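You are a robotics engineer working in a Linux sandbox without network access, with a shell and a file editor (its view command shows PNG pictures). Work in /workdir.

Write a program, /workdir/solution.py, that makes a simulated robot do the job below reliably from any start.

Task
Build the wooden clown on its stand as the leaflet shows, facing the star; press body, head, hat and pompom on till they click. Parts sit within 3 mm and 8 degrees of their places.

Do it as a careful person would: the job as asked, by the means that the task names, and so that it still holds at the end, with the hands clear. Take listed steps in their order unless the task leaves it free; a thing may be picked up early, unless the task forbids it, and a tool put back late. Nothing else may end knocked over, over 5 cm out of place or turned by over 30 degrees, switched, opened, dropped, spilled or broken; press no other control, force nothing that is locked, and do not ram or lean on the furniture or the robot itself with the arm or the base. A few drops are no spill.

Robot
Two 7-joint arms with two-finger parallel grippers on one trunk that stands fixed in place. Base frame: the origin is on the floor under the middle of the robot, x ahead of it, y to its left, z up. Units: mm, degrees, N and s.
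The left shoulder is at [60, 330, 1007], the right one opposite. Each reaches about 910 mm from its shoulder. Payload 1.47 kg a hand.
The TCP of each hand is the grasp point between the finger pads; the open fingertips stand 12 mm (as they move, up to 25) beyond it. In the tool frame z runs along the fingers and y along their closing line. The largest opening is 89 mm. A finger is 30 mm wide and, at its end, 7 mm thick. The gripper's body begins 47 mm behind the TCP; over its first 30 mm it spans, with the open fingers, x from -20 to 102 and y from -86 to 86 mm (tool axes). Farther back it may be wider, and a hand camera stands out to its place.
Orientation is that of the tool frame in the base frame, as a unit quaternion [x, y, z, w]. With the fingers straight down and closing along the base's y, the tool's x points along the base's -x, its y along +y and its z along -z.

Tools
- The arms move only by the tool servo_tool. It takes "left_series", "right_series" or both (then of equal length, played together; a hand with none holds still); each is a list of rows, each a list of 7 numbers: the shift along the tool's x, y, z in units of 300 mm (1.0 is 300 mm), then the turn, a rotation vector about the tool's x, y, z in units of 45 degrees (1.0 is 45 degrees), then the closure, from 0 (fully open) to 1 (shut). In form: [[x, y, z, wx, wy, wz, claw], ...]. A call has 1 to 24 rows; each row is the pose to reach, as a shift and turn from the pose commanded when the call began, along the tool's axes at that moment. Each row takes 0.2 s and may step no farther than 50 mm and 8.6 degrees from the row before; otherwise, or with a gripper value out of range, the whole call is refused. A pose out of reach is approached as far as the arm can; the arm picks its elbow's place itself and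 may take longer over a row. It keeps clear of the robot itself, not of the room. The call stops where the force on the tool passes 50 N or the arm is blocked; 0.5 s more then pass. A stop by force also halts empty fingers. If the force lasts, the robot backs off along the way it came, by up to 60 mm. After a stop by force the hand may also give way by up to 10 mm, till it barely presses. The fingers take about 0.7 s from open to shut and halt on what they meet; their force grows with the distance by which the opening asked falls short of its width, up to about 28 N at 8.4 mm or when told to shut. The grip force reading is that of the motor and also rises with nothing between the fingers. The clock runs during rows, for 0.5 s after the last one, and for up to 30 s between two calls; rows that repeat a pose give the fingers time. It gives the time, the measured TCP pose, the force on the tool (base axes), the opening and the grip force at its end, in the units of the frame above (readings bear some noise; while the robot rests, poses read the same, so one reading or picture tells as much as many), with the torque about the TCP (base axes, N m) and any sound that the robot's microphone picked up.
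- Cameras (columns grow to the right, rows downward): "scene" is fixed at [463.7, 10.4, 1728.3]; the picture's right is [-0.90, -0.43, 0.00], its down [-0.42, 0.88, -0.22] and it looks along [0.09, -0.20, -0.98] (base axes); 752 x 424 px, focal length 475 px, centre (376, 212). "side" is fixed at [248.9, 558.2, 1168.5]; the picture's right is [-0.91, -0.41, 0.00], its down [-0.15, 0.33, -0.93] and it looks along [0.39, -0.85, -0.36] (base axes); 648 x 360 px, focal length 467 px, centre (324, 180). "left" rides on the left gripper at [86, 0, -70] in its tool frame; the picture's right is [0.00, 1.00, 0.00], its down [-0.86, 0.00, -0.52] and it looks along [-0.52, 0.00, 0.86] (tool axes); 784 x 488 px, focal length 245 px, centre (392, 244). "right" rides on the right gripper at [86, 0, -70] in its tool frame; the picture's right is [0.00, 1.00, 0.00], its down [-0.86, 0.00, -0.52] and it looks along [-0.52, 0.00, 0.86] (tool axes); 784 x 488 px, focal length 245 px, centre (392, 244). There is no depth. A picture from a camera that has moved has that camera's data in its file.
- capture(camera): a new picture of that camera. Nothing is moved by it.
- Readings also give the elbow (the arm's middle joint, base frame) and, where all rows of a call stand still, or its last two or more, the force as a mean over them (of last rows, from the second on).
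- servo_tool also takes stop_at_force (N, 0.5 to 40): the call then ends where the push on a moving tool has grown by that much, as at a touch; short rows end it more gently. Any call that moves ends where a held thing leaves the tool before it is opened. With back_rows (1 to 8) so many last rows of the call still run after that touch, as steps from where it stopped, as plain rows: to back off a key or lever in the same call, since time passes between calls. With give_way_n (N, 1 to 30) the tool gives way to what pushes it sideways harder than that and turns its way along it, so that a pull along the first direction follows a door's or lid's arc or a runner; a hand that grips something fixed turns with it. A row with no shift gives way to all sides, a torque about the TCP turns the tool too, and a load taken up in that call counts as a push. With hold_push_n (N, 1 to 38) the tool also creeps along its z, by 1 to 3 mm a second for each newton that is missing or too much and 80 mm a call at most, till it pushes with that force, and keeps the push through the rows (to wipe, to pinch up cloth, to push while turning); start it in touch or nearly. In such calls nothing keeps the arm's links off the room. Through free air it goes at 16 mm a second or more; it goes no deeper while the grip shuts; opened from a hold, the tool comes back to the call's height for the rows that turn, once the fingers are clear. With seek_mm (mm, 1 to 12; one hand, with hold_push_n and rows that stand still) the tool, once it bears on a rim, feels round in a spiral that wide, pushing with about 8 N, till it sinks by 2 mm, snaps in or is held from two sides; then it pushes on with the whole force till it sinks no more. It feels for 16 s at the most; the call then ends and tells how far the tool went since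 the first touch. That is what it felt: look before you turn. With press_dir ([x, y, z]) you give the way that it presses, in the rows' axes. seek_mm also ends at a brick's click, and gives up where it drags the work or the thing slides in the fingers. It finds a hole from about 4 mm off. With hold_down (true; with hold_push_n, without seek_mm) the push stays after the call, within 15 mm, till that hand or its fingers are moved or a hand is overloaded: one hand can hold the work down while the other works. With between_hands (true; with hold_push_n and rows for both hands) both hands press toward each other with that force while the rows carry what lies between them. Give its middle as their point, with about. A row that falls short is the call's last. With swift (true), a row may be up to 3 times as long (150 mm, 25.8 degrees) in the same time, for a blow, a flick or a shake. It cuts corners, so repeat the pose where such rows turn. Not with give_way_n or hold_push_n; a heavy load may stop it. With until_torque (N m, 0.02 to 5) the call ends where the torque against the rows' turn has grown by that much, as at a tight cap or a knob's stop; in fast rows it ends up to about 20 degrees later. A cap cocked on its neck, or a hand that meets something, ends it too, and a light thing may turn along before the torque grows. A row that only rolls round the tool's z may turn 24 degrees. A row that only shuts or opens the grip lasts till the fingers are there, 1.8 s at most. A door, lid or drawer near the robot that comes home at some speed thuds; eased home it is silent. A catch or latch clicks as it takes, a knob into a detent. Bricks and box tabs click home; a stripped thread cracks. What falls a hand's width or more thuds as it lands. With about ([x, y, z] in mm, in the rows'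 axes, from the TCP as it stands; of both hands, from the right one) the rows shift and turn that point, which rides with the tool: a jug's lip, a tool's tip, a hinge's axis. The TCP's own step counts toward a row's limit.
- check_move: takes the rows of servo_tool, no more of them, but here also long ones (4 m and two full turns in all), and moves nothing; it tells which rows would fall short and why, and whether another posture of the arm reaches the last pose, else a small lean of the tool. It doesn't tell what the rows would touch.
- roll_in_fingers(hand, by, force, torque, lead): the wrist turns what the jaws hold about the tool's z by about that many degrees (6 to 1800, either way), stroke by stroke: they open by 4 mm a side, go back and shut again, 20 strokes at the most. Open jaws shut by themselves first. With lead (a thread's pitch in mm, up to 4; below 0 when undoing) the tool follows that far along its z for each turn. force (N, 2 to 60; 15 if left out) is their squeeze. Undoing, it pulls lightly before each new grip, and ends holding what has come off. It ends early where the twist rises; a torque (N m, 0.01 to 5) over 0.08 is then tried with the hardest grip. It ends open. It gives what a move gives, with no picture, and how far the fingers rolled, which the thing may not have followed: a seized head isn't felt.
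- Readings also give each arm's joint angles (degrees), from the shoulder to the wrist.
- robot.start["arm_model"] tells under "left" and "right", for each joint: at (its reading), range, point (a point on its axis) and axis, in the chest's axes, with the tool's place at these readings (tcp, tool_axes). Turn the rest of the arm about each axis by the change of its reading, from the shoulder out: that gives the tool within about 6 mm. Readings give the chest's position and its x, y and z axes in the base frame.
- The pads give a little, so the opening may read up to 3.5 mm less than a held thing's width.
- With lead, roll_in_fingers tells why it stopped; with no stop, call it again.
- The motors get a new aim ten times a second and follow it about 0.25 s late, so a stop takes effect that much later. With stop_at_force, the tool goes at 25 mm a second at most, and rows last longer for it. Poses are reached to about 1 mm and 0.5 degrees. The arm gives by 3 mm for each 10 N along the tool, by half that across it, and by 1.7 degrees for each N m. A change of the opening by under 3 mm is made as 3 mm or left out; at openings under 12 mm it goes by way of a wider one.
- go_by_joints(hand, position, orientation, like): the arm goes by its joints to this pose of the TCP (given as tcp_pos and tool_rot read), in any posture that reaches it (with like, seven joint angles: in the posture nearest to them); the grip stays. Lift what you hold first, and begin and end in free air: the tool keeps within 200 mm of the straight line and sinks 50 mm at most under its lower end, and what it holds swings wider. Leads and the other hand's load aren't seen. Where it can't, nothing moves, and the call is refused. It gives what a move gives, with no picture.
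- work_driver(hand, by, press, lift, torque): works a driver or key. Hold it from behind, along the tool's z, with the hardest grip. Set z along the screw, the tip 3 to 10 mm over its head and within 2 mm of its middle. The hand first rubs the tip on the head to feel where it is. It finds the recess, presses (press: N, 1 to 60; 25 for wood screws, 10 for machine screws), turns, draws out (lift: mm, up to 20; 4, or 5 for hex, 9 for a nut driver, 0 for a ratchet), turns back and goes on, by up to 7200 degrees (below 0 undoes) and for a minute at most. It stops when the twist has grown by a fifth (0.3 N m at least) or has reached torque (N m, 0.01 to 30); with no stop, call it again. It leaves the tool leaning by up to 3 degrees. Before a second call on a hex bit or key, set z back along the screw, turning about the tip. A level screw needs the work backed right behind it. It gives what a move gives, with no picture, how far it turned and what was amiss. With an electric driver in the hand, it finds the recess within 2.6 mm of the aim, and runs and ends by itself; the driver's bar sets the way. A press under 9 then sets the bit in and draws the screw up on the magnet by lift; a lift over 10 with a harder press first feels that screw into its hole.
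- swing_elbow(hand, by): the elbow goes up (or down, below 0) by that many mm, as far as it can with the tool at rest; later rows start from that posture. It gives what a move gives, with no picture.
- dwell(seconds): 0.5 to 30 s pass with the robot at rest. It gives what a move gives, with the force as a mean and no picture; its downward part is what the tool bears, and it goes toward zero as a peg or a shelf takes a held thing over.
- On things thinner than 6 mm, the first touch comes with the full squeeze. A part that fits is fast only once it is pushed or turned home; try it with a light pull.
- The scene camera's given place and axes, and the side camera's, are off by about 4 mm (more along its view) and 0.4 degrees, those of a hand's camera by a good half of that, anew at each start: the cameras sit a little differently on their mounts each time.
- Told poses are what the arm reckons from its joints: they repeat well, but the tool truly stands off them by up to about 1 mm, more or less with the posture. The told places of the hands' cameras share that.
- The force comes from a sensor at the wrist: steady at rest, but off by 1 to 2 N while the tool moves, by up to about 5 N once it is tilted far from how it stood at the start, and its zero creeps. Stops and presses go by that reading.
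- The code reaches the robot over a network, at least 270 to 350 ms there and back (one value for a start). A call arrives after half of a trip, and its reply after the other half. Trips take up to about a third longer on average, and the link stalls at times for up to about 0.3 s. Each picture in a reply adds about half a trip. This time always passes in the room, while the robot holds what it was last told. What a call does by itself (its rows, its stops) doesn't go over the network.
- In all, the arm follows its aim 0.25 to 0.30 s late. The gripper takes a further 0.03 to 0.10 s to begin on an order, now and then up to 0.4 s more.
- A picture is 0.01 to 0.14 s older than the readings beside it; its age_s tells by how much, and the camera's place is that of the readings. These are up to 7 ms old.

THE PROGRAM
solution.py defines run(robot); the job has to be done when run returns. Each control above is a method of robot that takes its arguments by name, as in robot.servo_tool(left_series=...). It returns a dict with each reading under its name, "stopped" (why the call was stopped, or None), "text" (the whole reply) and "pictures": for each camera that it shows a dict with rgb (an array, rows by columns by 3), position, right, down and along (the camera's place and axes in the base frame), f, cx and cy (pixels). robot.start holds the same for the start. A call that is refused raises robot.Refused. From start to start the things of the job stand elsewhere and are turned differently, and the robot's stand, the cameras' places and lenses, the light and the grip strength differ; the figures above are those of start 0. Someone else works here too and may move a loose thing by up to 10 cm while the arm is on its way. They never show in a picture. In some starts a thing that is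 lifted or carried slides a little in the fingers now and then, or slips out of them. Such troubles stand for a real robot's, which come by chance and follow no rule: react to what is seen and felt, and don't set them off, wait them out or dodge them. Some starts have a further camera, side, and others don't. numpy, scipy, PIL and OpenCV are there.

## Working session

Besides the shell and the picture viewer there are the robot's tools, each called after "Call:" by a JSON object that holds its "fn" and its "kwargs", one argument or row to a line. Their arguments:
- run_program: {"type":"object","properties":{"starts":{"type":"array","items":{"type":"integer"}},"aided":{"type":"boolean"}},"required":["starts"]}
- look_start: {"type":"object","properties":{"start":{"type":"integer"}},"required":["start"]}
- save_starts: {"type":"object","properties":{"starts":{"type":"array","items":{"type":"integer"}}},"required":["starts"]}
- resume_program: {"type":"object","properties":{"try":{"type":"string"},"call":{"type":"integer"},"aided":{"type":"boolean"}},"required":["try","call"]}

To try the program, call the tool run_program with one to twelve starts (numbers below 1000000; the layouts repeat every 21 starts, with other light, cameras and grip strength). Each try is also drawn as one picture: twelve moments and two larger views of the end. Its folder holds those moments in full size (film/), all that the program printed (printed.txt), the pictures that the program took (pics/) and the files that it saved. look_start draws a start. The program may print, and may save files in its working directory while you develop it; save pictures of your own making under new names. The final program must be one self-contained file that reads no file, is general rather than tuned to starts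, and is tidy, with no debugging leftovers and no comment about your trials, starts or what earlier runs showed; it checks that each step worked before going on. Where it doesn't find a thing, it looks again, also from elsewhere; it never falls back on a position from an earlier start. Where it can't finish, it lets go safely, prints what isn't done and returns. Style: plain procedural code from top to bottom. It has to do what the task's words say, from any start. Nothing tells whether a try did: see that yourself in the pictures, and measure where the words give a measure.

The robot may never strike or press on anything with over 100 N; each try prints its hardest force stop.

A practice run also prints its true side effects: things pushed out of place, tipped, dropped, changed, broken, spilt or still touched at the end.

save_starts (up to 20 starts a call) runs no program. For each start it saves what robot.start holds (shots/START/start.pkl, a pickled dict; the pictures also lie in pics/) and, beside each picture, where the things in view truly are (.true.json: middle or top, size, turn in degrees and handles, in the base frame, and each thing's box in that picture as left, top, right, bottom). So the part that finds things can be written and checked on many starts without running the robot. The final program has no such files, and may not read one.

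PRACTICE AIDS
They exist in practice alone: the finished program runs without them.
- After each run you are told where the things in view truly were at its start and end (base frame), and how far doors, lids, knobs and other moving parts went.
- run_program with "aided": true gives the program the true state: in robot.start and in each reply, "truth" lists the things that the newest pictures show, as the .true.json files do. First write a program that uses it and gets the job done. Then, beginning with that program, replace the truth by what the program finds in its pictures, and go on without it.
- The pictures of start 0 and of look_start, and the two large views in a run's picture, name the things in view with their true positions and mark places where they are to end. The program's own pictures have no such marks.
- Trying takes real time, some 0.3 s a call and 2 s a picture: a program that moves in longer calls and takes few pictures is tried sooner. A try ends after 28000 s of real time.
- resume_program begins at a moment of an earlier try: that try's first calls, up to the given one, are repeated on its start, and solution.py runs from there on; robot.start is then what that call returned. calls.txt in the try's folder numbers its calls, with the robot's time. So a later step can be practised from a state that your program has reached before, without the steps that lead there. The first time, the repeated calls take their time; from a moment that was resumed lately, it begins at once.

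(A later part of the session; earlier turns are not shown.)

```bash
cd /workdir && wc -l src/*.py && cat src/a_head.py src/a_log.py
```

```text
   106 src/a_head.py
    28 src/a_log.py
    54 src/b_shapes.py
    40 src/b_shapes2.py
    86 src/b_shapes3.py
   300 src/c_vision.py
   144 src/c_vision2.py
   353 src/d_arms.py
   156 src/e_survey.py
   284 src/f_plan.py
   529 src/g_hands.py
    84 src/h_job.py
  2164 total
"""Builds the wooden clown on its stand.

The hand cameras survey the table and calibrate themselves, and a model of every part is fitted
to the pictures.  Each part is then picked up, passed to the other hand or set down again where
the first grip does not suit its place, lined up over its peg while the free hand watches,
lowered by feel, pressed home if it clicks, and checked.

Units are mm, degrees and N.  A pose is a 4 x 4 matrix in the base frame.
"""
import cv2
import numpy as np
from scipy import ndimage
from scipy.spatial import ConvexHull
from scipy.spatial.transform import Rotation

HANDS = ('right', 'left')
OTHER = {'right': 'left', 'left': 'right'}
FULL_OPENING = 88.9
UP = np.array([0.0, 0.0, 1.0])
RNG = np.random.default_rng(0)

STEPS = dict(      # the leaflet: each part's seats on the stand (x, y, z, turn), how far its peg goes in, and whose it is
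    shoe=dict(seats=((-15, 0, 14, 0), (15, 0, 14, 0)), entry=60, carrier='stand'),
    frill=dict(seats=((-15, 0, 27, 0), (15, 0, 27, 0)), entry=47, carrier='stand'),
    bead=dict(seats=((-15, 0, 35, 0), (15, 0, 35, 0)), entry=39, carrier='stand'),
    body=dict(seats=((0, 0, 59, 0),), entry=15, carrier='stand'),
    arm=dict(seats=((-19, 0, 98.5, 180), (19, 0, 98.5, 0)), entry=9.5, carrier='body'),
    ruff=dict(seats=((0, 0, 112, 0),), entry=23, carrier='body'),
    head=dict(seats=((0, 0, 120, 0),), entry=15, carrier='body'),
    hair=dict(seats=((0, 0, 160, 0),), entry=20, carrier='head'),
    hat=dict(seats=((0, 0, 168, 0),), entry=12, carrier='head'),
    pompom=dict(seats=((0, 0, 194, 0),), entry=7, carrier='hat'),
    balloon=dict(seats=((42, 28, 2, 0),), entry=12, carrier='stand'))
CLICKING = dict(body=(52.8, 8), head=(39.9, 5.8), hat=(25.9, 5), pompom=(16, 0))   # top face and width of the peg on it
LOOSE = ('shoe', 'frill', 'bead', 'ruff', 'hair', 'balloon')
ROUND = ('frill', 'bead', 'ruff', 'hair', 'hat', 'pompom', 'balloon')
TWO_SIDED = ('frill', 'bead', 'ruff', 'hair')

LINK = {}      # the robot, and how many clicks it has heard
ARMS = {}      # for each hand: its kinematic chain, its readings, its camera and what it holds
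ROOM = {}      # table, wall, leaflet and clutter, as surveyed
THINGS = []    # the stand, the rack and the parts, as last seen


# ---------------------------------------------------------------- poses

def frame(position=(0, 0, 0), rotation=np.eye(3)):
    """A pose, or an array of poses, from positions and rotation matrices."""
    position, rotation = np.asarray(position, float), np.asarray(rotation, float)
    pose = np.zeros(np.broadcast_shapes(position.shape[:-1], rotation.shape[:-2]) + (4, 4))
    pose[..., :3, :3], pose[..., :3, 3], pose[..., 3, 3] = rotation, position, 1
    return pose


def turn(axes, *angles):
    """Rotation matrices for successive turns about the moving axes, as in turn('ZY', 90, 45)."""
    angles = np.stack(np.broadcast_arrays(*angles), -1)
    matrices = Rotation.from_euler(axes, angles.reshape(-1, len(axes)), degrees=True).as_matrix()
    return matrices.reshape(angles.shape[:-1] + (3, 3))


def from_vector(vector):
    return Rotation.from_rotvec(vector, degrees=True).as_matrix()


def to_vector(rotation):
    return Rotation.from_matrix(rotation).as_rotvec(degrees=True)


def invert(pose):
    back = np.swapaxes(pose[..., :3, :3], -1, -2)
    return frame(-(back @ pose[..., :3, 3:])[..., 0], back)


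def apply(pose, points):
    """Points (n x 3) carried by a pose, or by each of several poses."""
    return points @ np.swapaxes(pose[..., :3, :3], -1, -2) + pose[..., None, :3, 3]


def shifted(pose, shift):
    return frame(pose[..., :3, 3] + shift, pose[..., :3, :3])


def backed(tools, distance):
    return shifted(tools, -distance * tools[..., :3, 2])


def length(vectors):
    return np.sqrt((np.asarray(vectors) ** 2).sum(-1))


def unit(vectors):
    return vectors / (length(vectors)[..., None] + 1e-12)


def angle_between(a, b):
    return np.degrees(np.arccos(np.clip((unit(a) * unit(b)).sum(-1), -1, 1)))


def heading(vector):
    return np.degrees(np.arctan2(vector[..., 1], vector[..., 0]))


def aim(azimuth, tilt, roll=0.0):
    """Tool axes with the fingers tilted from straight down towards an azimuth; camera uppermost at no roll."""
    return turn('ZY', azimuth, -np.asarray(tilt)) @ np.diag([1.0, -1.0, -1.0]) @ turn('Z', roll)
import json, time, pickle  # DEV
from PIL import Image  # DEV
np.set_printoptions(precision=1, suppress=True, linewidth=220)  # DEV
DEV = dict(count=0, tag='', t0=time.time())  # DEV
def log(*words): print('[%.0f|%.0f]' % (LINK.get('time', 0), time.process_time()), *words, flush=True, file=DEV.get('out') or DEV.setdefault('out', open('log.txt', 'w')))  # DEV
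def remarks(reply): return ' | '.join(l for l in reply['text'].split('\n') if not l.startswith(('left_', 'right_', 'chest', 'time', 'truth')))[:400]  # DEV
def keep(picture, shot):  # DEV
    DEV['count'] += 1  # DEV
    picture['name'] = name = 'p%03d' % DEV['count']  # DEV
    DEV['truth'] = shot.get('truth')  # DEV
    Image.fromarray(picture['raw']).save(name + '.png', compress_level=1)  # DEV
    state = dict(hand=picture['hand'], told=picture['told'], pose=picture['pose'], f=picture['f'], centre=picture['centre'], truth=shot.get('truth'), tag=DEV['tag'], time=LINK['time'],  # DEV
                 arms={h: {k: ARMS[h].get(k) for k in ('pose', 'opening', 'joints', 'mount', 'table', 'grip')} for h in HANDS},  # DEV
                 things=[{k: v for k, v in t.items() if k in ('kind', 'pose', 'seat', 'lost', 'fallen', 'inspected', 'clicked', 'score', 'fault', 'misses')} for t in THINGS], room={k: v for k, v in ROOM.items() if k != 'clutter'}, loads={h: next((i for i, t in enumerate(THINGS) if t is ARMS[h]['load']), None) for h in HANDS})  # DEV
    pickle.dump(state, open(name + '.pkl', 'wb'))  # DEV
    log('picture', name, picture['hand'], DEV['tag'])  # DEV
KIND = {'doll stand': 'stand', 'clown shoe': 'shoe', 'ankle frill': 'frill', 'striped leg bead': 'bead', 'clown body': 'body', 'clown arm': 'arm', 'neck ruff': 'ruff', 'clown head': 'head', 'yarn hair ring': 'hair', 'clown hat': 'hat', 'pompom': 'pompom', 'wooden balloon': 'balloon'}  # DEV
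def true_of(thing):  # DEV
    here = apply(thing['pose'], MODELS[thing['kind']]['box'][None])[0]  # DEV
    return min([t for t in DEV.get('truth') or [] if KIND.get(t['name']) == thing['kind']], key=lambda t: length(here - t['centre']), default=None), here  # DEV
def truth_error(thing):  # DEV
    t, here = true_of(thing)  # DEV
    if t is None: return ''  # DEV
    return '<err %s tilt %.0f/%.0f yaw %.0f>' % (here - t['centre'], angle_between(thing['pose'][:3, 2], UP), t['tilt'], 0 if thing['kind'] in ROUND else (heading(thing['pose'][:3, 0]) - t['yaw'] + 180) % 360 - 180)  # DEV
def true_seat(thing):  # DEV
    t, s = true_of(thing)[0], true_of(the('stand'))[0]  # DEV
    if t is None or s is None: return ''  # DEV
    return '%s size %s tilt %s yaw %.0f' % ((np.array(t['centre']) - np.r_[s['centre'][:2], 740]) @ turn('Z', s['yaw']), t['size'], t['tilt'], (t['yaw'] - s['yaw'] + 180) % 360 - 180)  # DEV
```

```bash
cd /workdir && cat src/b_shapes*.py
```

```text
# ---------------------------------------------------------------- shapes

TABLE, WHITE, DARK, RED, BLUE, YELLOW, WOOD, GREEN = range(8)
HOLE = ()
MODELS = {}
CORES = dict(frill=[(12.9, 0), (12.9, 8)], ruff=[(26.5, 0), (26.5, 8)], hair=[(22, 0), (22, 8)],
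             pompom=[(6.5, 0), (8.5, 3), (8.5, 11), (3, 16)])     # what is firm in the pleated and the fuzzy parts


def solid(colours, corners, weight=1.0, rough=0.25):
    """A convex piece of a model.  Its outline, true to about rough mm, counts in a fit with some weight."""
    corners = np.asarray(corners, float)
    hull = ConvexHull(corners)
    middle = (corners.min(0) + corners.max(0)) / 2
    return dict(colours=colours, corners=corners, weight=weight, rough=rough, faces=corners[hull.simplices],
                normals=hull.equations[:, :3], planes=np.unique(hull.equations.round(5), axis=0),
                middle=middle, radius=length(corners - middle).max())


def lathe(colours, rings, at=(0, 0, 0), axis='z', weight=1.0, rough=0.25, depth=1.0, boxy=2.0):
    """A turned piece from (radius, height) rings; depth and boxy flatten and square its section."""
    count = 32 if colours and WOOD not in colours else 16
    angles = np.arange(count) * 2 * np.pi / count
    section = np.stack([np.cos(angles), np.sin(angles)], 1)
    section = np.sign(section) * np.abs(section) ** (2 / boxy) * [1, depth]
    corners = np.concatenate([np.c_[section * r, np.full(count, z)] for r, z in rings])
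    order = {'z': [0, 1, 2], 'x': [2, 0, 1], 'y': [1, 2, 0]}[axis]
    return solid(colours, corners[:, order] + at, weight, rough)


def ball(colours, radius, at, stretch=1.0, **looks):
    angles = np.radians(np.linspace(-80, 80, 7))
    return lathe(colours, [(radius * np.cos(a), stretch * radius * np.sin(a)) for a in angles], at, **looks)


def peg(radius, low, high, at=(0, 0, 0)):
    """A wooden pin with a chamfered end at high."""
    chamfer = np.sign(high - low)
    return lathe((WOOD,), [(radius, low), (radius, high - chamfer), (radius - 1, high)], at, weight=2.0)


def hole(radius, at, weight=2.0):
    return lathe(HOLE, [(radius, -0.15), (radius, 0.15)], at, weight=weight)


def block(colours, low, high, weight=1.0):
    """A piece between two rectangles, each given as (x0, x1, y0, y1, z)."""
    return solid(colours, [(x, y, s[4]) for s in (low, high) for x in s[:2] for y in s[2:4]], weight)


def bands(rings, cuts):
    """Blue and yellow stripes that meet at some of the rings."""
    return [lathe(((BLUE,), (YELLOW,))[i % 2], rings[low:high + 1], weight=0.7)
            for i, (low, high) in enumerate(zip(cuts, cuts[1:]))]
def part_pieces():
    """Every part has its origin where it is seated, z up and its front towards -y."""
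    return dict(
        stand=[block((DARK,), (-55.7, 55.7, -41.7, 41.7, 0), (-55.7, 55.7, -41.7, 41.7, 13.8), 0.5),
               peg(3, 13.8, 73.1, (-15, 0, 0)), peg(3, 13.8, 73.1, (15, 0, 0)),
               lathe((YELLOW,), [(5.5, 13.8), (5.5, 13.8 + 0.3)], (0, -32.7, 0), rough=1.2),
               hole(2.7, (41.9, 28.1, 13.8), 0.5)],
        rack=[block((WOOD,), (-95, 95, -21.8, 21.8, 0), (-95, 95, -21.8, 21.8, 16))],
        shoe=[lathe((RED,), [(9.7, 0), (10.1, 3), (10.3, 9), (9.2, 12.3)]),
              lathe((RED,), [(8.9, 0), (10.8, 3), (11.2, 6), (10.3, 9), (6.5, 11.5), (3, 12.4)],
                    (0, -19, 0), depth=1),
              block((RED,), (-8.5, 8.5, -19, 0, 0), (-8.5, 8.5, -19, 0, 8.9)),
              hole(3.3, (0, 0, 12.3)), hole(3.3, (0, 0, 0))],
        frill=[lathe((WHITE, BLUE), [(4, 0), (13.2, 1.3), (13.2, 8 - 1.3), (4, 8)], rough=1.0),
               hole(3.2, (0, 0, 8), 4.0), hole(3.2, (0, 0, 0), 4.0)],
        bead=bands([(8.3, 0), (10.8, 3.2), (12.2, 6.9), (12.7, 10.1), (12.8, 13.8), (12.3, 17),
                    (11.1, 20.6), (9.2, 23.6)], range(8)) + [hole(3.2, (0, 0, z)) for z in (0, 23.6)],
        body=[lathe((BLUE,), [(23.4, 0), (27.7, 3), (29.1, 10), (29.3, 18), (28.5, 29), (25.8, 39), (24.6, 39.9)],
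                    depth=0.64, boxy=2.6),
              lathe((BLUE,), [(8.4, 39.9), (8.4, 52.8)]), peg(4, 52.8, 74.9)]
        + [ball((YELLOW,), 3.6, (0, y, z), rough=0.7) for y, z in ((-19.5, 11), (-19, 22), (-17.5, 33))]
        + [hole(3.4, (x, 0, 0)) for x in (-15, 15)] + [hole(3.1, (x, 0, 39.9)) for x in (-19, 19)],
        arm=[ball((YELLOW,), 7.8, (0, 0, 8)),
             lathe((YELLOW,), [(5.3, 5), (6.4, 12), (7.2, 20), (5.9, 30.1)], (0, 0, 8), 'x'),
             lathe((WHITE,), [(6.7, 30.1), (6.7, 32.8)], (0, 0, 8), 'x', rough=0.45),
             ball((WHITE,), 5.4, (39, 0, 8), 1.3, axis='x'), ball((WHITE,), 2.1, (37.1, 0, 14.5)),
             peg(3, 1, -9.1)],
        ruff=[lathe((WHITE, BLUE), [(4, 0), (26.5, 1.2), (26.5, 8 - 1.2), (4, 8)], rough=1.0),
              hole(4.3, (0, 0, 8), 4.0), hole(4.3, (0, 0, 0), 4.0)],
        head=[lathe((WHITE,), [(12.3, 0), (16.1, 3), (19.9, 7.5), (22.4, 13), (23.3, 18), (23.3, 22), (22.5, 26),
                               (20.5, 31), (16.9, 36), (11.8, 39.9)]),
              ball((RED,), 4.4, (0, -24.4, 16.8), weight=2.0), peg(2.9, 39.9, 58.7), hole(4.5, (0, 0, 0))],
        hair=[lathe((RED,), [(23.1, 0), (26.3, 2), (26.7, 5), (26.1, 7.5), (4, 7.9)], rough=1.2),
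              hole(3.4, (0, 0, 8), 5.0), hole(3.4, (0, 0, 0), 5.0)],
        hat=bands([(14.5, 0), (14.6, 3), (14.5, 7.6), (12.2, 12.4), (10.2, 16.7), (7.8, 21.4), (5.6, 25.9)],
                  (0, 2, 3, 4, 5, 6)) + [peg(2.5, 25.9, 32.3), hole(3.1, (0, 0, 0))],
        pompom=[lathe((WHITE, DARK), [(6, 0), (8.5, 3), (9.2, 7.5), (8.5, 12), (6.2, 15), (2, 17.2)], rough=0.6),
                hole(2.5, (0, 0, 0))],
        balloon=[lathe((GREEN,), [(3, 81.5), (7.4, 86), (11.5, 93), (13.4, 100), (12.4, 107), (8.6, 112.5), (3, 115)]),
                 peg(2.4, 81.5, 0)])
def surface(pieces, spacing):
    """Points over the outside of some pieces, with their normals and the index of their piece."""
    rng = np.random.default_rng(0)
    found = []
    for index, piece in enumerate(pieces):
        faces = piece['faces']
        areas = length(np.cross(faces[:, 1] - faces[:, 0], faces[:, 2] - faces[:, 0])) / 2
        count = int(np.ceil(areas.sum() / spacing ** 2))
        face = np.searchsorted(np.cumsum(areas), (np.arange(count) + 0.5) / count * areas.sum())
        points = (rng.dirichlet([1, 1, 1], count)[:, :, None] * faces[face]).sum(1)
        normals = piece['normals'][face]
        outside = distance_to(pieces[:index] + pieces[index + 1:], points + 0.1 * normals) > 0
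        found.append((points[outside], normals[outside], np.full(outside.sum(), index)))
    return [np.concatenate(column) for column in zip(*found)]


def distance_to(pieces, points):
    """How far points (... x 3) are from the nearest piece, at least; below zero inside."""
    nearest = np.full(points.shape[:-1], np.inf, np.float32)
    flat = points.reshape(-1, 3).T.astype(np.float32)
    for piece in pieces:
        planes = piece['planes'].astype(np.float32)
        nearest = np.minimum(nearest, (planes[:, :3] @ flat + planes[:, 3:]).max(0).reshape(nearest.shape))
    return nearest


def thin_out(points, spacing):
    """The indices of one point in each cell of a grid."""
    cells = np.floor(points / spacing).astype(np.int64) @ [1, 1 << 20, 1 << 40]
    return np.unique(cells, return_index=True)[1]


def resting_turns(hull, centre):
    """Orientations in which a body with this hull and centre of mass comes to rest on a table."""
    rng = np.random.default_rng(0)
    downs = unit(rng.normal(size=(200, 3)))
    for spread in np.geomspace(0.1, 0.005, 30):
        tries = unit(downs[:, None] + spread * rng.normal(size=(1, 12, 3)) * (np.arange(12) > 0)[:, None])
        downs = tries[np.arange(len(downs)), (tries @ (hull - centre).T).max(2).argmin(1)]
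    return from_vector(unit(np.cross(downs, -UP)) * angle_between(downs, -UP)[:, None])


def build_models():
    for kind, pieces in part_pieces().items():
        points, normals, owner = surface(pieces, 0.8)
        core = [piece for piece in pieces if piece['colours'] and piece['rough'] < 0.5]
        core += [lathe((WHITE,), CORES[kind])] if kind in CORES else []
        corners, skin = np.concatenate([piece['corners'] for piece in core]), surface(core, 0.8)[0]
        middle, hull = skin.mean(0), corners[ConvexHull(corners).vertices]
        probes, weights = [], []
        for index, piece in enumerate(pieces):
            own = np.random.default_rng(0).permutation(np.flatnonzero(owner == index))
            if len(own):
                chosen = own[thin_out(points[own] / (len(own) ** 0.33 * 0.8) + 0.5 * normals[own], 1)]
                probes += list(chosen)
                weights += [len(own) ** 0.6 / len(chosen)] * len(chosen)
        MODELS[kind] = dict(pieces=pieces, middle=middle, radius=length(corners - middle).max(), hull=hull,
                            core=core, points=skin[thin_out(skin, 2.2)], rests=resting_turns(hull, middle),
                            probes=points[probes], normals=normals[probes], weights=np.array(weights) / sum(weights),
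                            colours=np.array([(*pieces[i]['colours'], DARK)[0] for i in owner[probes]]))
        MODELS[kind]['box'] = (corners.min(0) + corners.max(0)) / 2  # DEV


def fingertip(opening):
    """How far the fingertips stand beyond the TCP; they swing forward as they shut."""
    return np.sqrt(55 ** 2 - (np.asarray(opening) / 2 - 9) ** 2) - 30.04


def hand_pieces(opening):
    """The gripper in the tool frame: the pads first, then the rest of the fingers, body and camera."""
    opening = round(float(opening) * 2) / 2
    if ('hand', opening) not in MODELS:
        y, z = opening / 2, fingertip(opening)
        finger = [((-15.2, 15.2, y, y + 6.8, z), (-15.5, 15.5, y, y + 7.2, z - 38)),
                  ((-10, 10, y + 6, y + 13.5, z - 11), (-11, 11, y + 2, y + 17, z - 40)),
                  ((-13, 13, y + 1, y + 18, z - 38), (-13, 13, y + 6, y + 34, z - 62)),
                  ((-8, 8, y + 18, y + 42, z - 56), (-8, 8, 30, y + 36, -100)),
                  ((-13, 13, y + 4, y + 18, z - 48), (-13, 13, 12, 28, -76))]
        pieces = [solid((DARK,), block(HOLE, *ends)['corners'] * [1, side, 1]) for ends in finger for side in (1, -1)]
        MODELS['hand', opening] = pieces + [
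            block((WHITE,), (-19, 19, -42, 42, -47), (-38, 38, -52, 52, -110)),
            block((WHITE,), (-38, 38, -52, 52, -110), (-42, 42, -42, 42, -160)),
            block((DARK,), (-55, -25, -16, 16, -78), (-55, -25, -16, 16, -125)),
            block((DARK,), (72, 104, -16, 16, -62), (76, 116, -16, 16, -100)),
            block((DARK,), (76, 100, -7, 7, -88), (30, 52, -7, 7, -140))]
    return MODELS['hand', opening]
```

```bash
cd /workdir && cat src/c_vision.py src/c_vision2.py
```

```text
# ---------------------------------------------------------------- pictures and colours

CAMERA_MOUNT = frame((85.6, 0, -70.4), turn('YZ', -31, 90))
MOUNT_DOUBT = np.repeat([2.5, 0.2], 3)
PLACE_DOUBT = 0.3      # how far a hand may be off its told place, from one posture to the next
ARM_DOUBT = 0.8        # and how far the whole arm may be
FINGER_EDGES = np.array([[(-12, 44.45, 11), (12, 44.45, 11)], [(-14.2, 44.5, -20), (-14.2, 44.5, 8)],
                         [(14.7, 47.5, 11.3), (14.7, 50.5, 11.3)], [(16, 51.1, 9), (16, 51.45, -1)]])
OWN_BODY_ROW = 412     # below this row a hand camera sees its own gripper
COLOUR_LINES = {       # ends of a line in (log red/green, log blue/green) relative to the table, and its width
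    TABLE: ((0.0, 0.0), (0.015, -0.015), 0.035), WHITE: ((0.10, -0.05), (0.14, -0.09), 0.04),
    DARK: ((0.08, -0.02), (0.13, -0.07), 0.05), RED: ((0.65, -0.05), (2.4, 0.0), 0.18),
    BLUE: ((-0.22, 0.24), (-1.3, 0.6), 0.11), YELLOW: ((0.2, -0.8), (0.3, -1.9), 0.12),
    WOOD: ((0.25, -0.28), (0.42, -0.62), 0.07), GREEN: ((-0.5, -0.13), (-1.6, -0.25), 0.11)}


def build_colour_table():
    """For every balanced colour, in 64 steps a channel, how likely each colour class is."""
    levels = np.log((np.arange(64) * 4 + 2 + 6.0) / 134)
    red, green, blue = (axis.ravel() for axis in np.meshgrid(levels, levels, levels, indexing='ij'))
    chroma, light = np.stack([red - green, blue - green], 1), (red + green + blue) / 3
    grain = 0.022 * np.exp(-light)
    likely = np.zeros((len(light), len(COLOUR_LINES)))
    for colour, (start, end, width) in COLOUR_LINES.items():
        line = np.subtract(end, start)
        along = np.clip((chroma - start) @ line / (line @ line), 0, 1)
        off = length(chroma - start - along[:, None] * line) / np.hypot(width, grain)
        likely[:, colour] = (1 + off ** 2 / 6) ** -4
    likely[:, TABLE] /= (1 + np.exp(-(light + 1.1) / 0.1)) * (1 + np.exp((light - 0.3) / 0.04))
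    likely[:, WHITE] /= 1 + np.exp(-(light + 0.5) / 0.1)
    likely[:, DARK] /= 1 + np.exp((light + 0.25) / 0.06)
    MODELS['colours'] = (likely / (likely.sum(1, keepdims=True) + 0.003)).astype(np.float32)


def colour_index(rgb):
    steps = np.clip(rgb * 0.25, 0, 63).astype(np.int32)
    return (steps[..., 0] << 12) + (steps[..., 1] << 6) + steps[..., 2]


def project(picture, points):
    """Pixels and depths of points (... x 3) in the base frame."""
    local = (points - picture['pose'][:3, 3]) @ picture['pose'][:3, :3]
    depth = np.maximum(local[..., 2], 1.0)
    return local[..., :2] / depth[..., None] * picture['f'] + picture['centre'], depth


def rays(picture, pixels):
    """The directions of pixels, scaled to unit depth."""
    flat = (pixels - picture['centre']) / picture['f']
    return np.concatenate([flat, np.ones(flat.shape[:-1] + (1,))], -1) @ picture['pose'][:3, :3].T


def within(picture, pixels, border=1):
    size = np.array([picture['raw'].shape[1], OWN_BODY_ROW if picture['hand'] else picture['raw'].shape[0]])
    return ((pixels >= border) & (pixels < size - border)).all(-1)


def index_at(picture, points):
    """The colours that a picture shows at these points, and whether it shows the points at all."""
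    pixels, _ = project(picture, points)
    seen = within(picture, pixels)
    column, row = np.where(seen, pixels[..., 0], 0).astype(int), np.where(seen, pixels[..., 1], 0).astype(int)
    return picture['index'][row, column], seen & picture['clear'][row, column]


def table_colour(pictures):
    """The median colour of what lies low in front of the robot, which is mostly table."""
    x, y = np.meshgrid(np.arange(520, 820, 4.0), np.arange(-450, 200, 4.0))
    spots = np.stack([x.ravel(), y.ravel(), np.full(x.size, ROOM['top'])], 1)
    samples = []
    for picture in pictures:
        pixels = project(picture, spots)[0]
        pixels = pixels[within(picture, pixels)].astype(int)
        samples.append(cv2.blur(picture['raw'], (3, 3))[pixels[:, 1], pixels[:, 0]] + 1.0)
    samples = np.concatenate(samples)
    return np.median(samples / samples[:, 1:2], 0) * np.median(samples[:, 1])


def develop(picture, table):
    """Balances a picture on the table's colour, and marks the pixels that the hands leave clear."""
    picture['rgb'] = picture['raw'] * (128 / table).astype(np.float32)
    picture['index'] = colour_index(cv2.GaussianBlur(picture['rgb'], (0, 0), 0.7))
    picture['clear'] = uncovered(picture, picture['hands'])


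def uncovered(picture, bodies):
    """The pixels in which none of some bodies shows; bodies are (pieces, pose) pairs."""
    covered = np.zeros(picture['raw'].shape[:2], np.uint8)
    for pieces, pose in bodies:
        for piece in pieces:
            pixels, depth = project(picture, apply(pose, piece['corners']))
            if (depth > 5).all():
                cv2.fillConvexPoly(covered, cv2.convexHull(pixels.astype(np.int32)), 1)
    return cv2.dilate(covered, np.ones((3, 3))) == 0


# ---------------------------------------------------------------- fitting models to outlines

def first_hits(origin, directions, bodies):
    """For each ray the depth of the first piece met, and that piece."""
    depth, met = np.full(len(directions), np.inf), np.full(len(directions), None, object)
    axis = unit(unit(directions).mean(0))
    cone = np.arccos(np.clip((unit(directions) @ axis).min(), -1, 1))
    for pieces, pose in bodies:
        start, way = (origin - pose[:3, 3]) @ pose[:3, :3], directions @ pose[:3, :3]
        offsets = np.array([piece['middle'] for piece in pieces]) - start
        ranges = length(offsets)
        spans = np.arcsin(np.minimum(1, np.array([piece['radius'] for piece in pieces]) / ranges))
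        spans[spans > 1.57] = np.pi
        for i in np.flatnonzero(np.radians(angle_between(offsets, axis @ pose[:3, :3])) < cone + spans):
            near = np.flatnonzero(unit(way) @ offsets[i] >= np.cos(spans[i]) * ranges[i])
            planes = pieces[i]['planes']
            slope = way[near] @ planes[:, :3].T + 1e-12
            cross = -(planes[:, :3] @ start + planes[:, 3]) / slope
            enter = np.where(slope < 0, cross, -np.inf).max(1)
            hit = (enter < np.where(slope > 0, cross, np.inf).min(1)) & (enter > 5) & (enter < depth[near])
            depth[near[hit]], met[near[hit]] = enter[hit], pieces[i]
    return depth, met


def outline(picture, pieces, pose, others, spacing=2.0):
    """The visible stretches of a model's outline at which the colour changes."""
    rows = []
    for piece in pieces:
        pixels, depth = project(picture, apply(pose, piece['corners']))
        if depth.min() < 20 or not piece['weight']:
            continue
        ring = cv2.convexHull(pixels.astype(np.float32), returnPoints=False)[:, 0]
        following = np.roll(ring, -1)
        sides = pixels[following] - pixels[ring]
        run = np.r_[0, np.cumsum(length(sides))]
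        count = int(np.clip(run[-1] / spacing, 10, 90))
        marks = (np.arange(count) + 0.5) / count * run[-1]
        side = np.searchsorted(run, marks) - 1
        share = (marks - run[side]) / length(sides)[side]
        a, b = ring[side], following[side]
        share = share * depth[a] / (share * depth[a] + (1 - share) * depth[b])
        points = piece['corners'][a] + share[:, None] * (piece['corners'][b] - piece['corners'][a])
        rows.append((points, unit(sides[side])[:, ::-1] * [1, -1], np.full(count, piece, object),
                     np.c_[a, b, share],  # DEV
                     ))
    if not rows:
        return None
    points, normals, owner = (np.concatenate([row[i] for row in rows]) for i in range(3))
    pixels, depth = project(picture, apply(pose, points))
    probes = np.concatenate([pixels - 0.5 * normals, pixels + 1.2 * normals])
    reach, met = first_hits(picture['pose'][:3, 3], rays(picture, probes), [(pieces, pose)] + others)
    count = len(points)
    good = within(picture, pixels, 4)
    for i in np.flatnonzero(good):
        beyond = met[count + i]
        hidden = reach[count + i] < depth[i] - 4
        alike = beyond is not None and set(beyond['colours']) & set(owner[i]['colours'])
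        good[i] = met[i] is owner[i] and not hidden and not alike
    if good.sum() < 3:
        return None
    colours = np.zeros((good.sum(), len(COLOUR_LINES)), np.float32)
    for i, piece in enumerate(owner[good]):
        colours[i, list(piece['colours'])] = 1
    rough = np.array([piece['rough'] for piece in owner[good]])
    return dict(points=points[good], normals=normals[good], pixels=pixels[good], colours=colours, pose=pose,
                fuzzy=rough > 0.5, coarse=np.hypot(1, rough * picture['f'] / depth[good]),
                owner=owner[good], between=np.concatenate([row[3] for row in rows])[good],  # DEV
                weights=np.array([piece['weight'] for piece in owner[good]]))


def find_edges(picture, line, reach):
    """For each point of an outline: how many coarse pixels out the picture's edge lies, and how well it fits."""
    steps = np.arange(-reach - 3, reach + 3.1, 0.5)
    outward = line['normals'] * line['coarse'][:, None]
    profile = 0
    for side in (-0.8, 0, 0.8):
        spots = (line['pixels'] + side * outward[:, ::-1] * [1, -1] - 0.5)[:, None] + outward[:, None] * steps[:, None]
        profile = profile + cv2.remap(picture['rgb'], spots.astype(np.float32), None, cv2.INTER_LINEAR,
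                                      borderMode=cv2.BORDER_REPLICATE) / 3
    own = (MODELS['colours'][colour_index(profile)] * line['colours'][:, None]).sum(2)
    middle = np.arange(6, len(steps) - 6)
    drop = sum(own[:, middle - k] - own[:, middle + k] for k in (2, 3, 4, 5)) / 4
    drop[line['colours'].sum(1) == 0] = 0.7
    profile[line['fuzzy']] = 25 * own[line['fuzzy'], :, None]
    slope = length(profile[:, 4:] + profile[:, 3:-1] - profile[:, 1:-3] - profile[:, :-4]) / 3
    before, peak, after = (slope[:, middle - 2 + k] for k in (-1, 0, 1))
    fitness = (peak >= before) * (peak > after) * peak / (peak + 12) * (0.1 + np.clip(drop, 0, 0.9))
    best = (fitness * np.exp(-0.5 * (steps[middle] / reach) ** 2)).argmax(1)
    pick = np.arange(len(best)), best
    fraction = 0.5 * (before[pick] - after[pick]) / np.minimum(before[pick] - 2 * peak[pick] + after[pick], -1e-6)
    return steps[middle][best] + 0.5 * np.clip(fraction, -1, 1), fitness[pick]


def bodies_in(picture, things):
    return picture['hands'] + [(MODELS[thing['kind']]['pieces'], thing['pose']) for thing in things]


def finger_outline(picture):
    """The straight edges that a camera sees of its own open fingers."""
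    shares = np.linspace(0, 1, 10)[:, None]
    points = np.concatenate([start + shares * (end - start) for start, end in FINGER_EDGES])
    ways = np.repeat(unit(FINGER_EDGES[:, 1] - FINGER_EDGES[:, 0]), len(shares), 0)
    points, ways = np.r_[points, points * [1, -1, 1]], np.r_[ways, ways * [-1, 1, -1]]
    tool = picture['told'] @ invert(CAMERA_MOUNT)
    pixels = project(picture, apply(tool, points))[0]
    normals = unit(project(picture, apply(tool, points + ways))[0] - pixels)[:, ::-1] * [1, -1]
    return dict(points=points, normals=normals, pixels=pixels, weights=np.full(len(points), 0.5),
                colours=np.eye(len(COLOUR_LINES))[[DARK] * len(points)], pose=tool,
                fuzzy=np.zeros(len(points), bool), coarse=np.ones(len(points)))


def edge_slopes(picture, line):
    """An outline's points in the base frame, and how far each moves outward in the picture per mm."""
    points = apply(line['pose'], line['points'])
    flat = (line['pixels'] - picture['centre']) / picture['f']
    local = np.c_[line['normals'], -(line['normals'] * flat).sum(1)]
    scale = picture['f'] / project(picture, points)[1] / line['coarse']
    return points, local @ picture['pose'][:3, :3].T * scale[:, None]


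def fit(pictures, things, leeways, around=(), reaches=(6, 4, 3, 2, 2), anchor=None, calibrate=False):
    """Moves the things' poses until their outlines lie on the edges in the pictures.

    A leeway is (axes, shifts, turns): how far a thing may well be from where it is thought to be,
    along and about those axes.  Each picture may have been taken a little off its told place; the
    poses come out as the anchor hand reckons them.  When calibrating, the cameras' mounts are
    fitted too.  Each thing gets 'shown', how many points of its outline are in view, and
    'support', the share of them that was found.
    """
    first = [thing['pose'].copy() for thing in things]
    slip_at, mount_at = 6 * len(things), 6 * len(things) + 3 * len(pictures)
    size = mount_at + 12
    prior = np.zeros((size, size))
    for t, (axes, shifts, turns) in enumerate(leeways):
        prior[6 * t:, 6 * t:][:3, :3] = axes / np.square(shifts) @ axes.T
        prior[6 * t:, 6 * t:][3:6, 3:6] = axes / np.square(turns) @ axes.T
    shared = np.array([[a['hand'] == b['hand'] != anchor for a in pictures] for b in pictures]) * ARM_DOUBT ** 2
    shared = shared + np.eye(len(pictures)) * PLACE_DOUBT ** 2
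    prior[slip_at:mount_at, slip_at:mount_at] = np.kron(np.linalg.inv(shared), np.eye(3))
    prior[mount_at:, mount_at:] = np.diag(np.tile(MOUNT_DOUBT, 2) ** -2)
    slips = np.zeros((len(pictures), 3))
    for reach in reaches:
        blocks = []
        for p, picture in enumerate(pictures):
            picture['pose'] = picture['told'] @ ARMS[picture['hand']]['mount']
            for t, thing in list(enumerate(things)) + [(-1, None)] * calibrate:
                view = picture if thing is None else dict(picture, pose=shifted(picture['pose'], slips[p]))
                if thing is None:
                    line = finger_outline(view)
                else:
                    others = bodies_in(view, [other for other in [*things, *around] if other is not thing])
                    line = outline(view, MODELS[thing['kind']]['pieces'], thing['pose'], others)
                if line is None:
                    continue
                points, push = edge_slopes(view, line)
                slopes = np.zeros((len(points), size))
                if thing is not None:
                    slopes[:, 6 * t:][:, :6] = np.c_[push, np.radians(np.cross(points - centre_of(thing), push))]
                    slopes[:, slip_at + 3 * p:][:, :3] = -push
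                if calibrate:
                    axes, lever = view['pose'][:3, :3], points - view['pose'][:3, 3]
                    slopes[:, mount_at + 6 * HANDS.index(view['hand']):][:, :6] = -np.c_[
                        push @ axes, np.radians(np.cross(lever, push) @ axes)]
                blocks.append((slopes, *find_edges(view, line, reach), line['weights'], np.full(len(points), t)))
                if 'record' in DEV: DEV['record'].append((reach, view, thing, line, push, blocks[-1]))  # DEV
        if not blocks:
            for thing in things:
                thing.update(support=0.0, shown=0)
            return
        slopes, offset, fitness, weights, owner = (np.concatenate(column) for column in zip(*blocks))
        drift = [np.r_[centre_of(thing) - centre_of(dict(thing, pose=start)),
                       to_vector(thing['pose'][:3, :3] @ start[:3, :3].T)] for thing, start in zip(things, first)]
        mounts = [np.r_[ARMS[hand]['mount'][:3, 3], to_vector(ARMS[hand]['mount'][:3, :3])] for hand in HANDS]
        drift = np.concatenate(drift + [slips.ravel()] + mounts)
        step = np.zeros(size)
        for _ in range(4):
            trust = weights * fitness / (1 + ((offset - slopes @ step) / (0.3 * reach)) ** 2)
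            weighted = slopes.T * trust
            step = np.linalg.solve(weighted @ slopes + prior, weighted @ offset - prior @ drift)
        if 'record' in DEV: DEV['system'] = (weighted @ slopes + prior, prior @ drift, trust)  # DEV
        slips += step[slip_at:mount_at].reshape(-1, 3)
        for hand, change in zip(HANDS, step[mount_at:].reshape(2, 6) * calibrate):
            ARMS[hand]['mount'] = ARMS[hand]['mount'] @ frame(change[:3], from_vector(change[3:]))
        found = np.minimum(fitness / 0.3, 1) * (np.abs(offset - slopes @ step) < 1.3)
        spread = np.linalg.inv(weighted @ slopes + prior)  # DEV
        DEV['slips'], DEV['mount_spread'], DEV['rms'] = slips, np.sqrt(np.diag(spread))[mount_at:], np.sqrt((trust * (offset - slopes @ step) ** 2).sum() / trust.sum())  # DEV
        for t, thing in enumerate(things):
            thing['pose'] = nudged(thing['kind'], thing['pose'], step[6 * t:6 * t + 6])
            thing['shown'] = (owner == t).sum()
            thing['support'] = found[owner == t].sum() / (thing['shown'] + 5)
            thing['spread'] = np.sqrt(np.diag(spread)[6 * t:6 * t + 6])  # DEV
    for picture in pictures:
        picture['pose'] = picture['told'] @ ARMS[picture['hand']]['mount']


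def centre_of(thing):
    return apply(thing['pose'], MODELS[thing['kind']]['middle'][None])[..., 0, :]


def nudged(kind, poses, steps):
    """Poses shifted by steps[..., :3] and turned about the part's middle by steps[..., 3:]."""
    middle = MODELS[kind]['middle']
    rotation = from_vector(steps[..., 3:]) @ poses[..., :3, :3]
    return frame(poses[..., :3, :3] @ middle + poses[..., :3, 3] + steps[..., :3] - rotation @ middle, rotation)
# ---------------------------------------------------------------- finding things

SEARCH_ORDER = ('rack', 'stand', 'balloon', 'body', 'head', 'ruff', 'hair', 'hat', 'shoe', 'shoe', 'arm', 'arm',
                'bead', 'bead', 'frill', 'frill', 'pompom')
SURE = dict(rack=1.3, stand=1.1, balloon=1.4, body=1.35, head=1.3, ruff=1.35, hair=1.45, hat=1.1, shoe=1.45, arm=1.35,
            bead=1.1, frill=1.15, pompom=1.35)       # scores from which a find is beyond doubt
LYING = ('body', 'head', 'arm')
MAIN_COLOURS = dict(rack=[WOOD], stand=[DARK], balloon=[GREEN], body=[BLUE], head=[WHITE], ruff=[WHITE], hair=[RED],
                    hat=[BLUE, YELLOW, WOOD], shoe=[RED], arm=[YELLOW], bead=[BLUE, YELLOW, WOOD], frill=[WHITE], pompom=[WHITE, DARK])


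def likeness(pictures, kind, poses):
    """How well a part at each of these poses agrees with the colours in and round its image."""
    model = MODELS[kind]
    points = apply(poses, model['probes']).astype(np.float32)
    normals = (model['normals'] @ np.swapaxes(poses[:, :3, :3], 1, 2)).astype(np.float32)
    main = MODELS['colours'][:, MAIN_COLOURS[kind]].sum(1)
    inner, inner_count, outer, outer_count = 0, 0.05, 0, 0.05
    for picture in pictures:
        facing = (unit(picture['pose'][:3, 3] - points) * normals).sum(-1)
        index, seen = index_at(picture, points)
        weight = seen * np.maximum(facing, 0) * model['weights']
        agreement = MODELS['colours'][index, model['colours']]
        if len(MAIN_COLOURS[kind]) > 1:
            agreement = 0.4 * agreement + 0.6 * main[index]
        inner = inner + (weight * (agreement - 0.7 * MODELS['colours'][index, TABLE])).sum(1)
        inner_count = inner_count + weight.sum(1)
        index, seen = index_at(picture, points + (3 + 4 * (kind in ('stand', 'rack'))) * normals)
        weight = seen * (np.abs(facing) < 0.3) * model['weights']
        outer = outer + (weight * (main[index] - 0.5 * MODELS['colours'][index, TABLE])).sum(1)
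        outer_count = outer_count + weight.sum(1)
    middles = apply(poses, model['middle'][None])[:, 0]
    on_table = (middles[:, 0] > ROOM['front'] - 10) & (room_gap(middles + 30 * UP) > 0)
    return np.where(on_table, inner / inner_count - 0.5 * outer / outer_count, -1)


def set_on_table(kind, rotations, middles, lifts=0.0):
    """Poses with these rotations, the part's middle over these spots and its lowest point on the table."""
    model = MODELS[kind]
    positions = middles - rotations @ model['middle']
    positions[..., 2] = ROOM['top'] + lifts - (rotations[..., 2, :] @ model['hull'].T).min(-1)
    return frame(positions, rotations)


def likely_spots(pictures, kind, height, near, reach):
    """Places over the table where the pictures agree on a part's main colours."""
    spots = np.mgrid[ROOM['front']:880:4, ROOM['wall']:280:4, height:height + 1].reshape(3, -1).T
    spots = spots[(length(spots[:, :2] - near[:2]) < reach) & (room_gap(spots) > 0)]
    votes, views = np.zeros(len(spots)), 0.7
    for picture in pictures:
        index, seen = index_at(picture, spots)
        votes, views = votes + seen * MODELS['colours'][index][:, MAIN_COLOURS[kind]].sum(1), views + seen
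    votes, found = votes / views, []
    while len(votes) and votes.max() > 0.2 and len(found) < 40:
        around = length(spots - spots[votes.argmax()])
        close = around < MODELS[kind]['radius']
        found.append(np.average(spots[close], 0, votes[close] ** 3))
        votes[(length(spots - found[-1]) < 0.8 * MODELS[kind]['radius']) | (around < 6)] = 0
    return found


def scatter(kind, spot, rests, count):
    """Rotations and middles of a part resting anyhow near a spot."""
    return (turn('Z', RNG.uniform(0, 360, count)) @ rests[RNG.integers(len(rests), size=count)],
            spot + RNG.normal(0, 0.15 * MODELS[kind]['radius'], (count, 3)))


def anneal(pictures, kind, spot, rests, leaning):
    """The pose near a spot that best agrees with the pictures: one of rest, unless the part may be leaning."""
    model = MODELS[kind]
    count = 150 if len(rests) > 1 else 80
    rotations, middles = scatter(kind, spot, rests, count)
    lifts = np.full(count, 2.0 * (kind == 'balloon'))
    for scale in np.geomspace(1, 0.1, 12 if len(rests) > 1 else 8):
        poses = set_on_table(kind, rotations, middles, lifts)
        scores = likeness(pictures, kind, poses)
        best = np.argsort(-scores)[np.arange(count) % max(2, int(count * 0.2 * scale))]
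        fresh = np.arange(count) >= 2
        free = (RNG.random(count) < 0.4) * fresh * leaning
        swings = RNG.normal(0, 20 * scale, (count, 3)) * np.c_[free, free, fresh]
        swings[:, 2] += 180 * fresh * (RNG.random(count) < 0.1)
        rotations = from_vector(swings * [1, 1, 0]) @ turn('Z', swings[:, 2]) @ rotations[best]
        middles = middles[best] + RNG.normal(0, (2 + 0.12 * model['radius']) * scale, (count, 3)) * fresh[:, None]
        lifts = np.maximum(0, lifts[best] + RNG.normal(0, 4 * scale, count) * free)
    return poses[scores.argmax()], scores.max()


def leeway_at_rest(thing):
    """A thing that stands flat on the table is kept so; any other may lie anyhow."""
    pose = thing['pose']
    standing = abs(pose[2, 2]) > 0.9999 and apply(pose, MODELS[thing['kind']]['hull'])[:, 2].min() < ROOM['top'] + 1.5
    return (np.eye(3), (5, 5, 0.2), (0.05, 0.05, 15)) if standing else (np.eye(3), (5, 5, 2), (10, 10, 15))


def refine(pictures, thing, around, reaches=(6, 4, 3, 2, 2), anchor=None, leeway=None):
    """Fits a loose thing to the pictures and scores it."""
    fit(pictures, [thing], [leeway or leeway_at_rest(thing)], around, reaches, anchor)
    thing['score'] = likeness(pictures, thing['kind'], thing['pose'][None])[0] + thing['support']
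    return thing


def best_spin(pictures, thing, around, rests):
    """Tries turns about a thing's middle that mainly move its small features, and keeps the best fit."""
    kind, angles = thing['kind'], np.arange(0, 360, 8.0)
    for _ in range(2 if len(rests) > 1 else int(kind in ('stand', 'shoe'))):
        axes = thing['pose'][:3, :3]
        spins = [turn('Z', [180]) @ axes]
        if len(rests) > 1:
            spins += [axes @ turn(axis, angles) @ turn('Y', flip) for axis in 'XZ' for flip in (0, 180)]
            spins += [scatter(kind, 0, rests, 500)[0]]
        spins = np.concatenate(spins)
        spins = spins[angle_between(spins[:, :, 1], axes[:, 1]) > 15]
        poses = frame(centre_of(thing) - spins @ MODELS[kind]['middle'], spins)
        rival = refine(pictures, dict(kind=kind, pose=poses[likeness(pictures, kind, poses).argmax()]), around)
        if rival['score'] < thing['score']:
            break
        thing = rival
    return thing


def look_for(pictures, kind, around, near=np.zeros(3), reach=np.inf, tumbled=False, seeds=5):
    """The best find of a kind of part among things already known, or None."""
    model = MODELS[kind]
    views = [dict(picture, clear=uncovered(picture, bodies_in(picture, around))) for picture in pictures]
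    rests = model['rests'] if tumbled or kind in LYING else np.eye(3)[None]
    main = model['probes'][np.isin(model['colours'], MAIN_COLOURS[kind])]
    height = np.percentile(apply(set_on_table(kind, rests, np.zeros(3)), main)[..., 2], 60)
    spots, finds = [], []
    for spot in likely_spots(views, kind, height, near, reach):
        close = sorted((view for view in views if within(view, project(view, spot)[0], 15)),
                       key=lambda view: project(view, spot)[1])[:7]
        if close:
            spots.append((likeness(close, kind, set_on_table(kind, *scatter(kind, spot, rests, 30))).max(), spot, close))
    spots.sort(key=lambda spot: -spot[0])
    leaning = tumbled or kind in ('arm', 'balloon')
    candidates = [(*anneal(close, kind, spot, rests, leaning), close) for _, spot, close in spots[:seeds]]
    candidates.sort(key=lambda candidate: -candidate[1])
    for pose, score, close in candidates[:4]:
        if score < max(0.15, candidates[0][1] - 0.3):
            break
        thing = refine(close, dict(kind=kind, pose=pose), around)
        finds.append(best_spin(close, thing, around, rests) if thing['support'] > 0.3 else thing)
    for thing in finds: log('  candidate', kind, centre_of(thing), 'tilt %.0f score %.2f support %.2f' % (angle_between(thing['pose'][:3, 2], UP), thing['score'], thing['support']))  # DEV
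    return max(finds, key=lambda thing: thing['score'], default=None)
```

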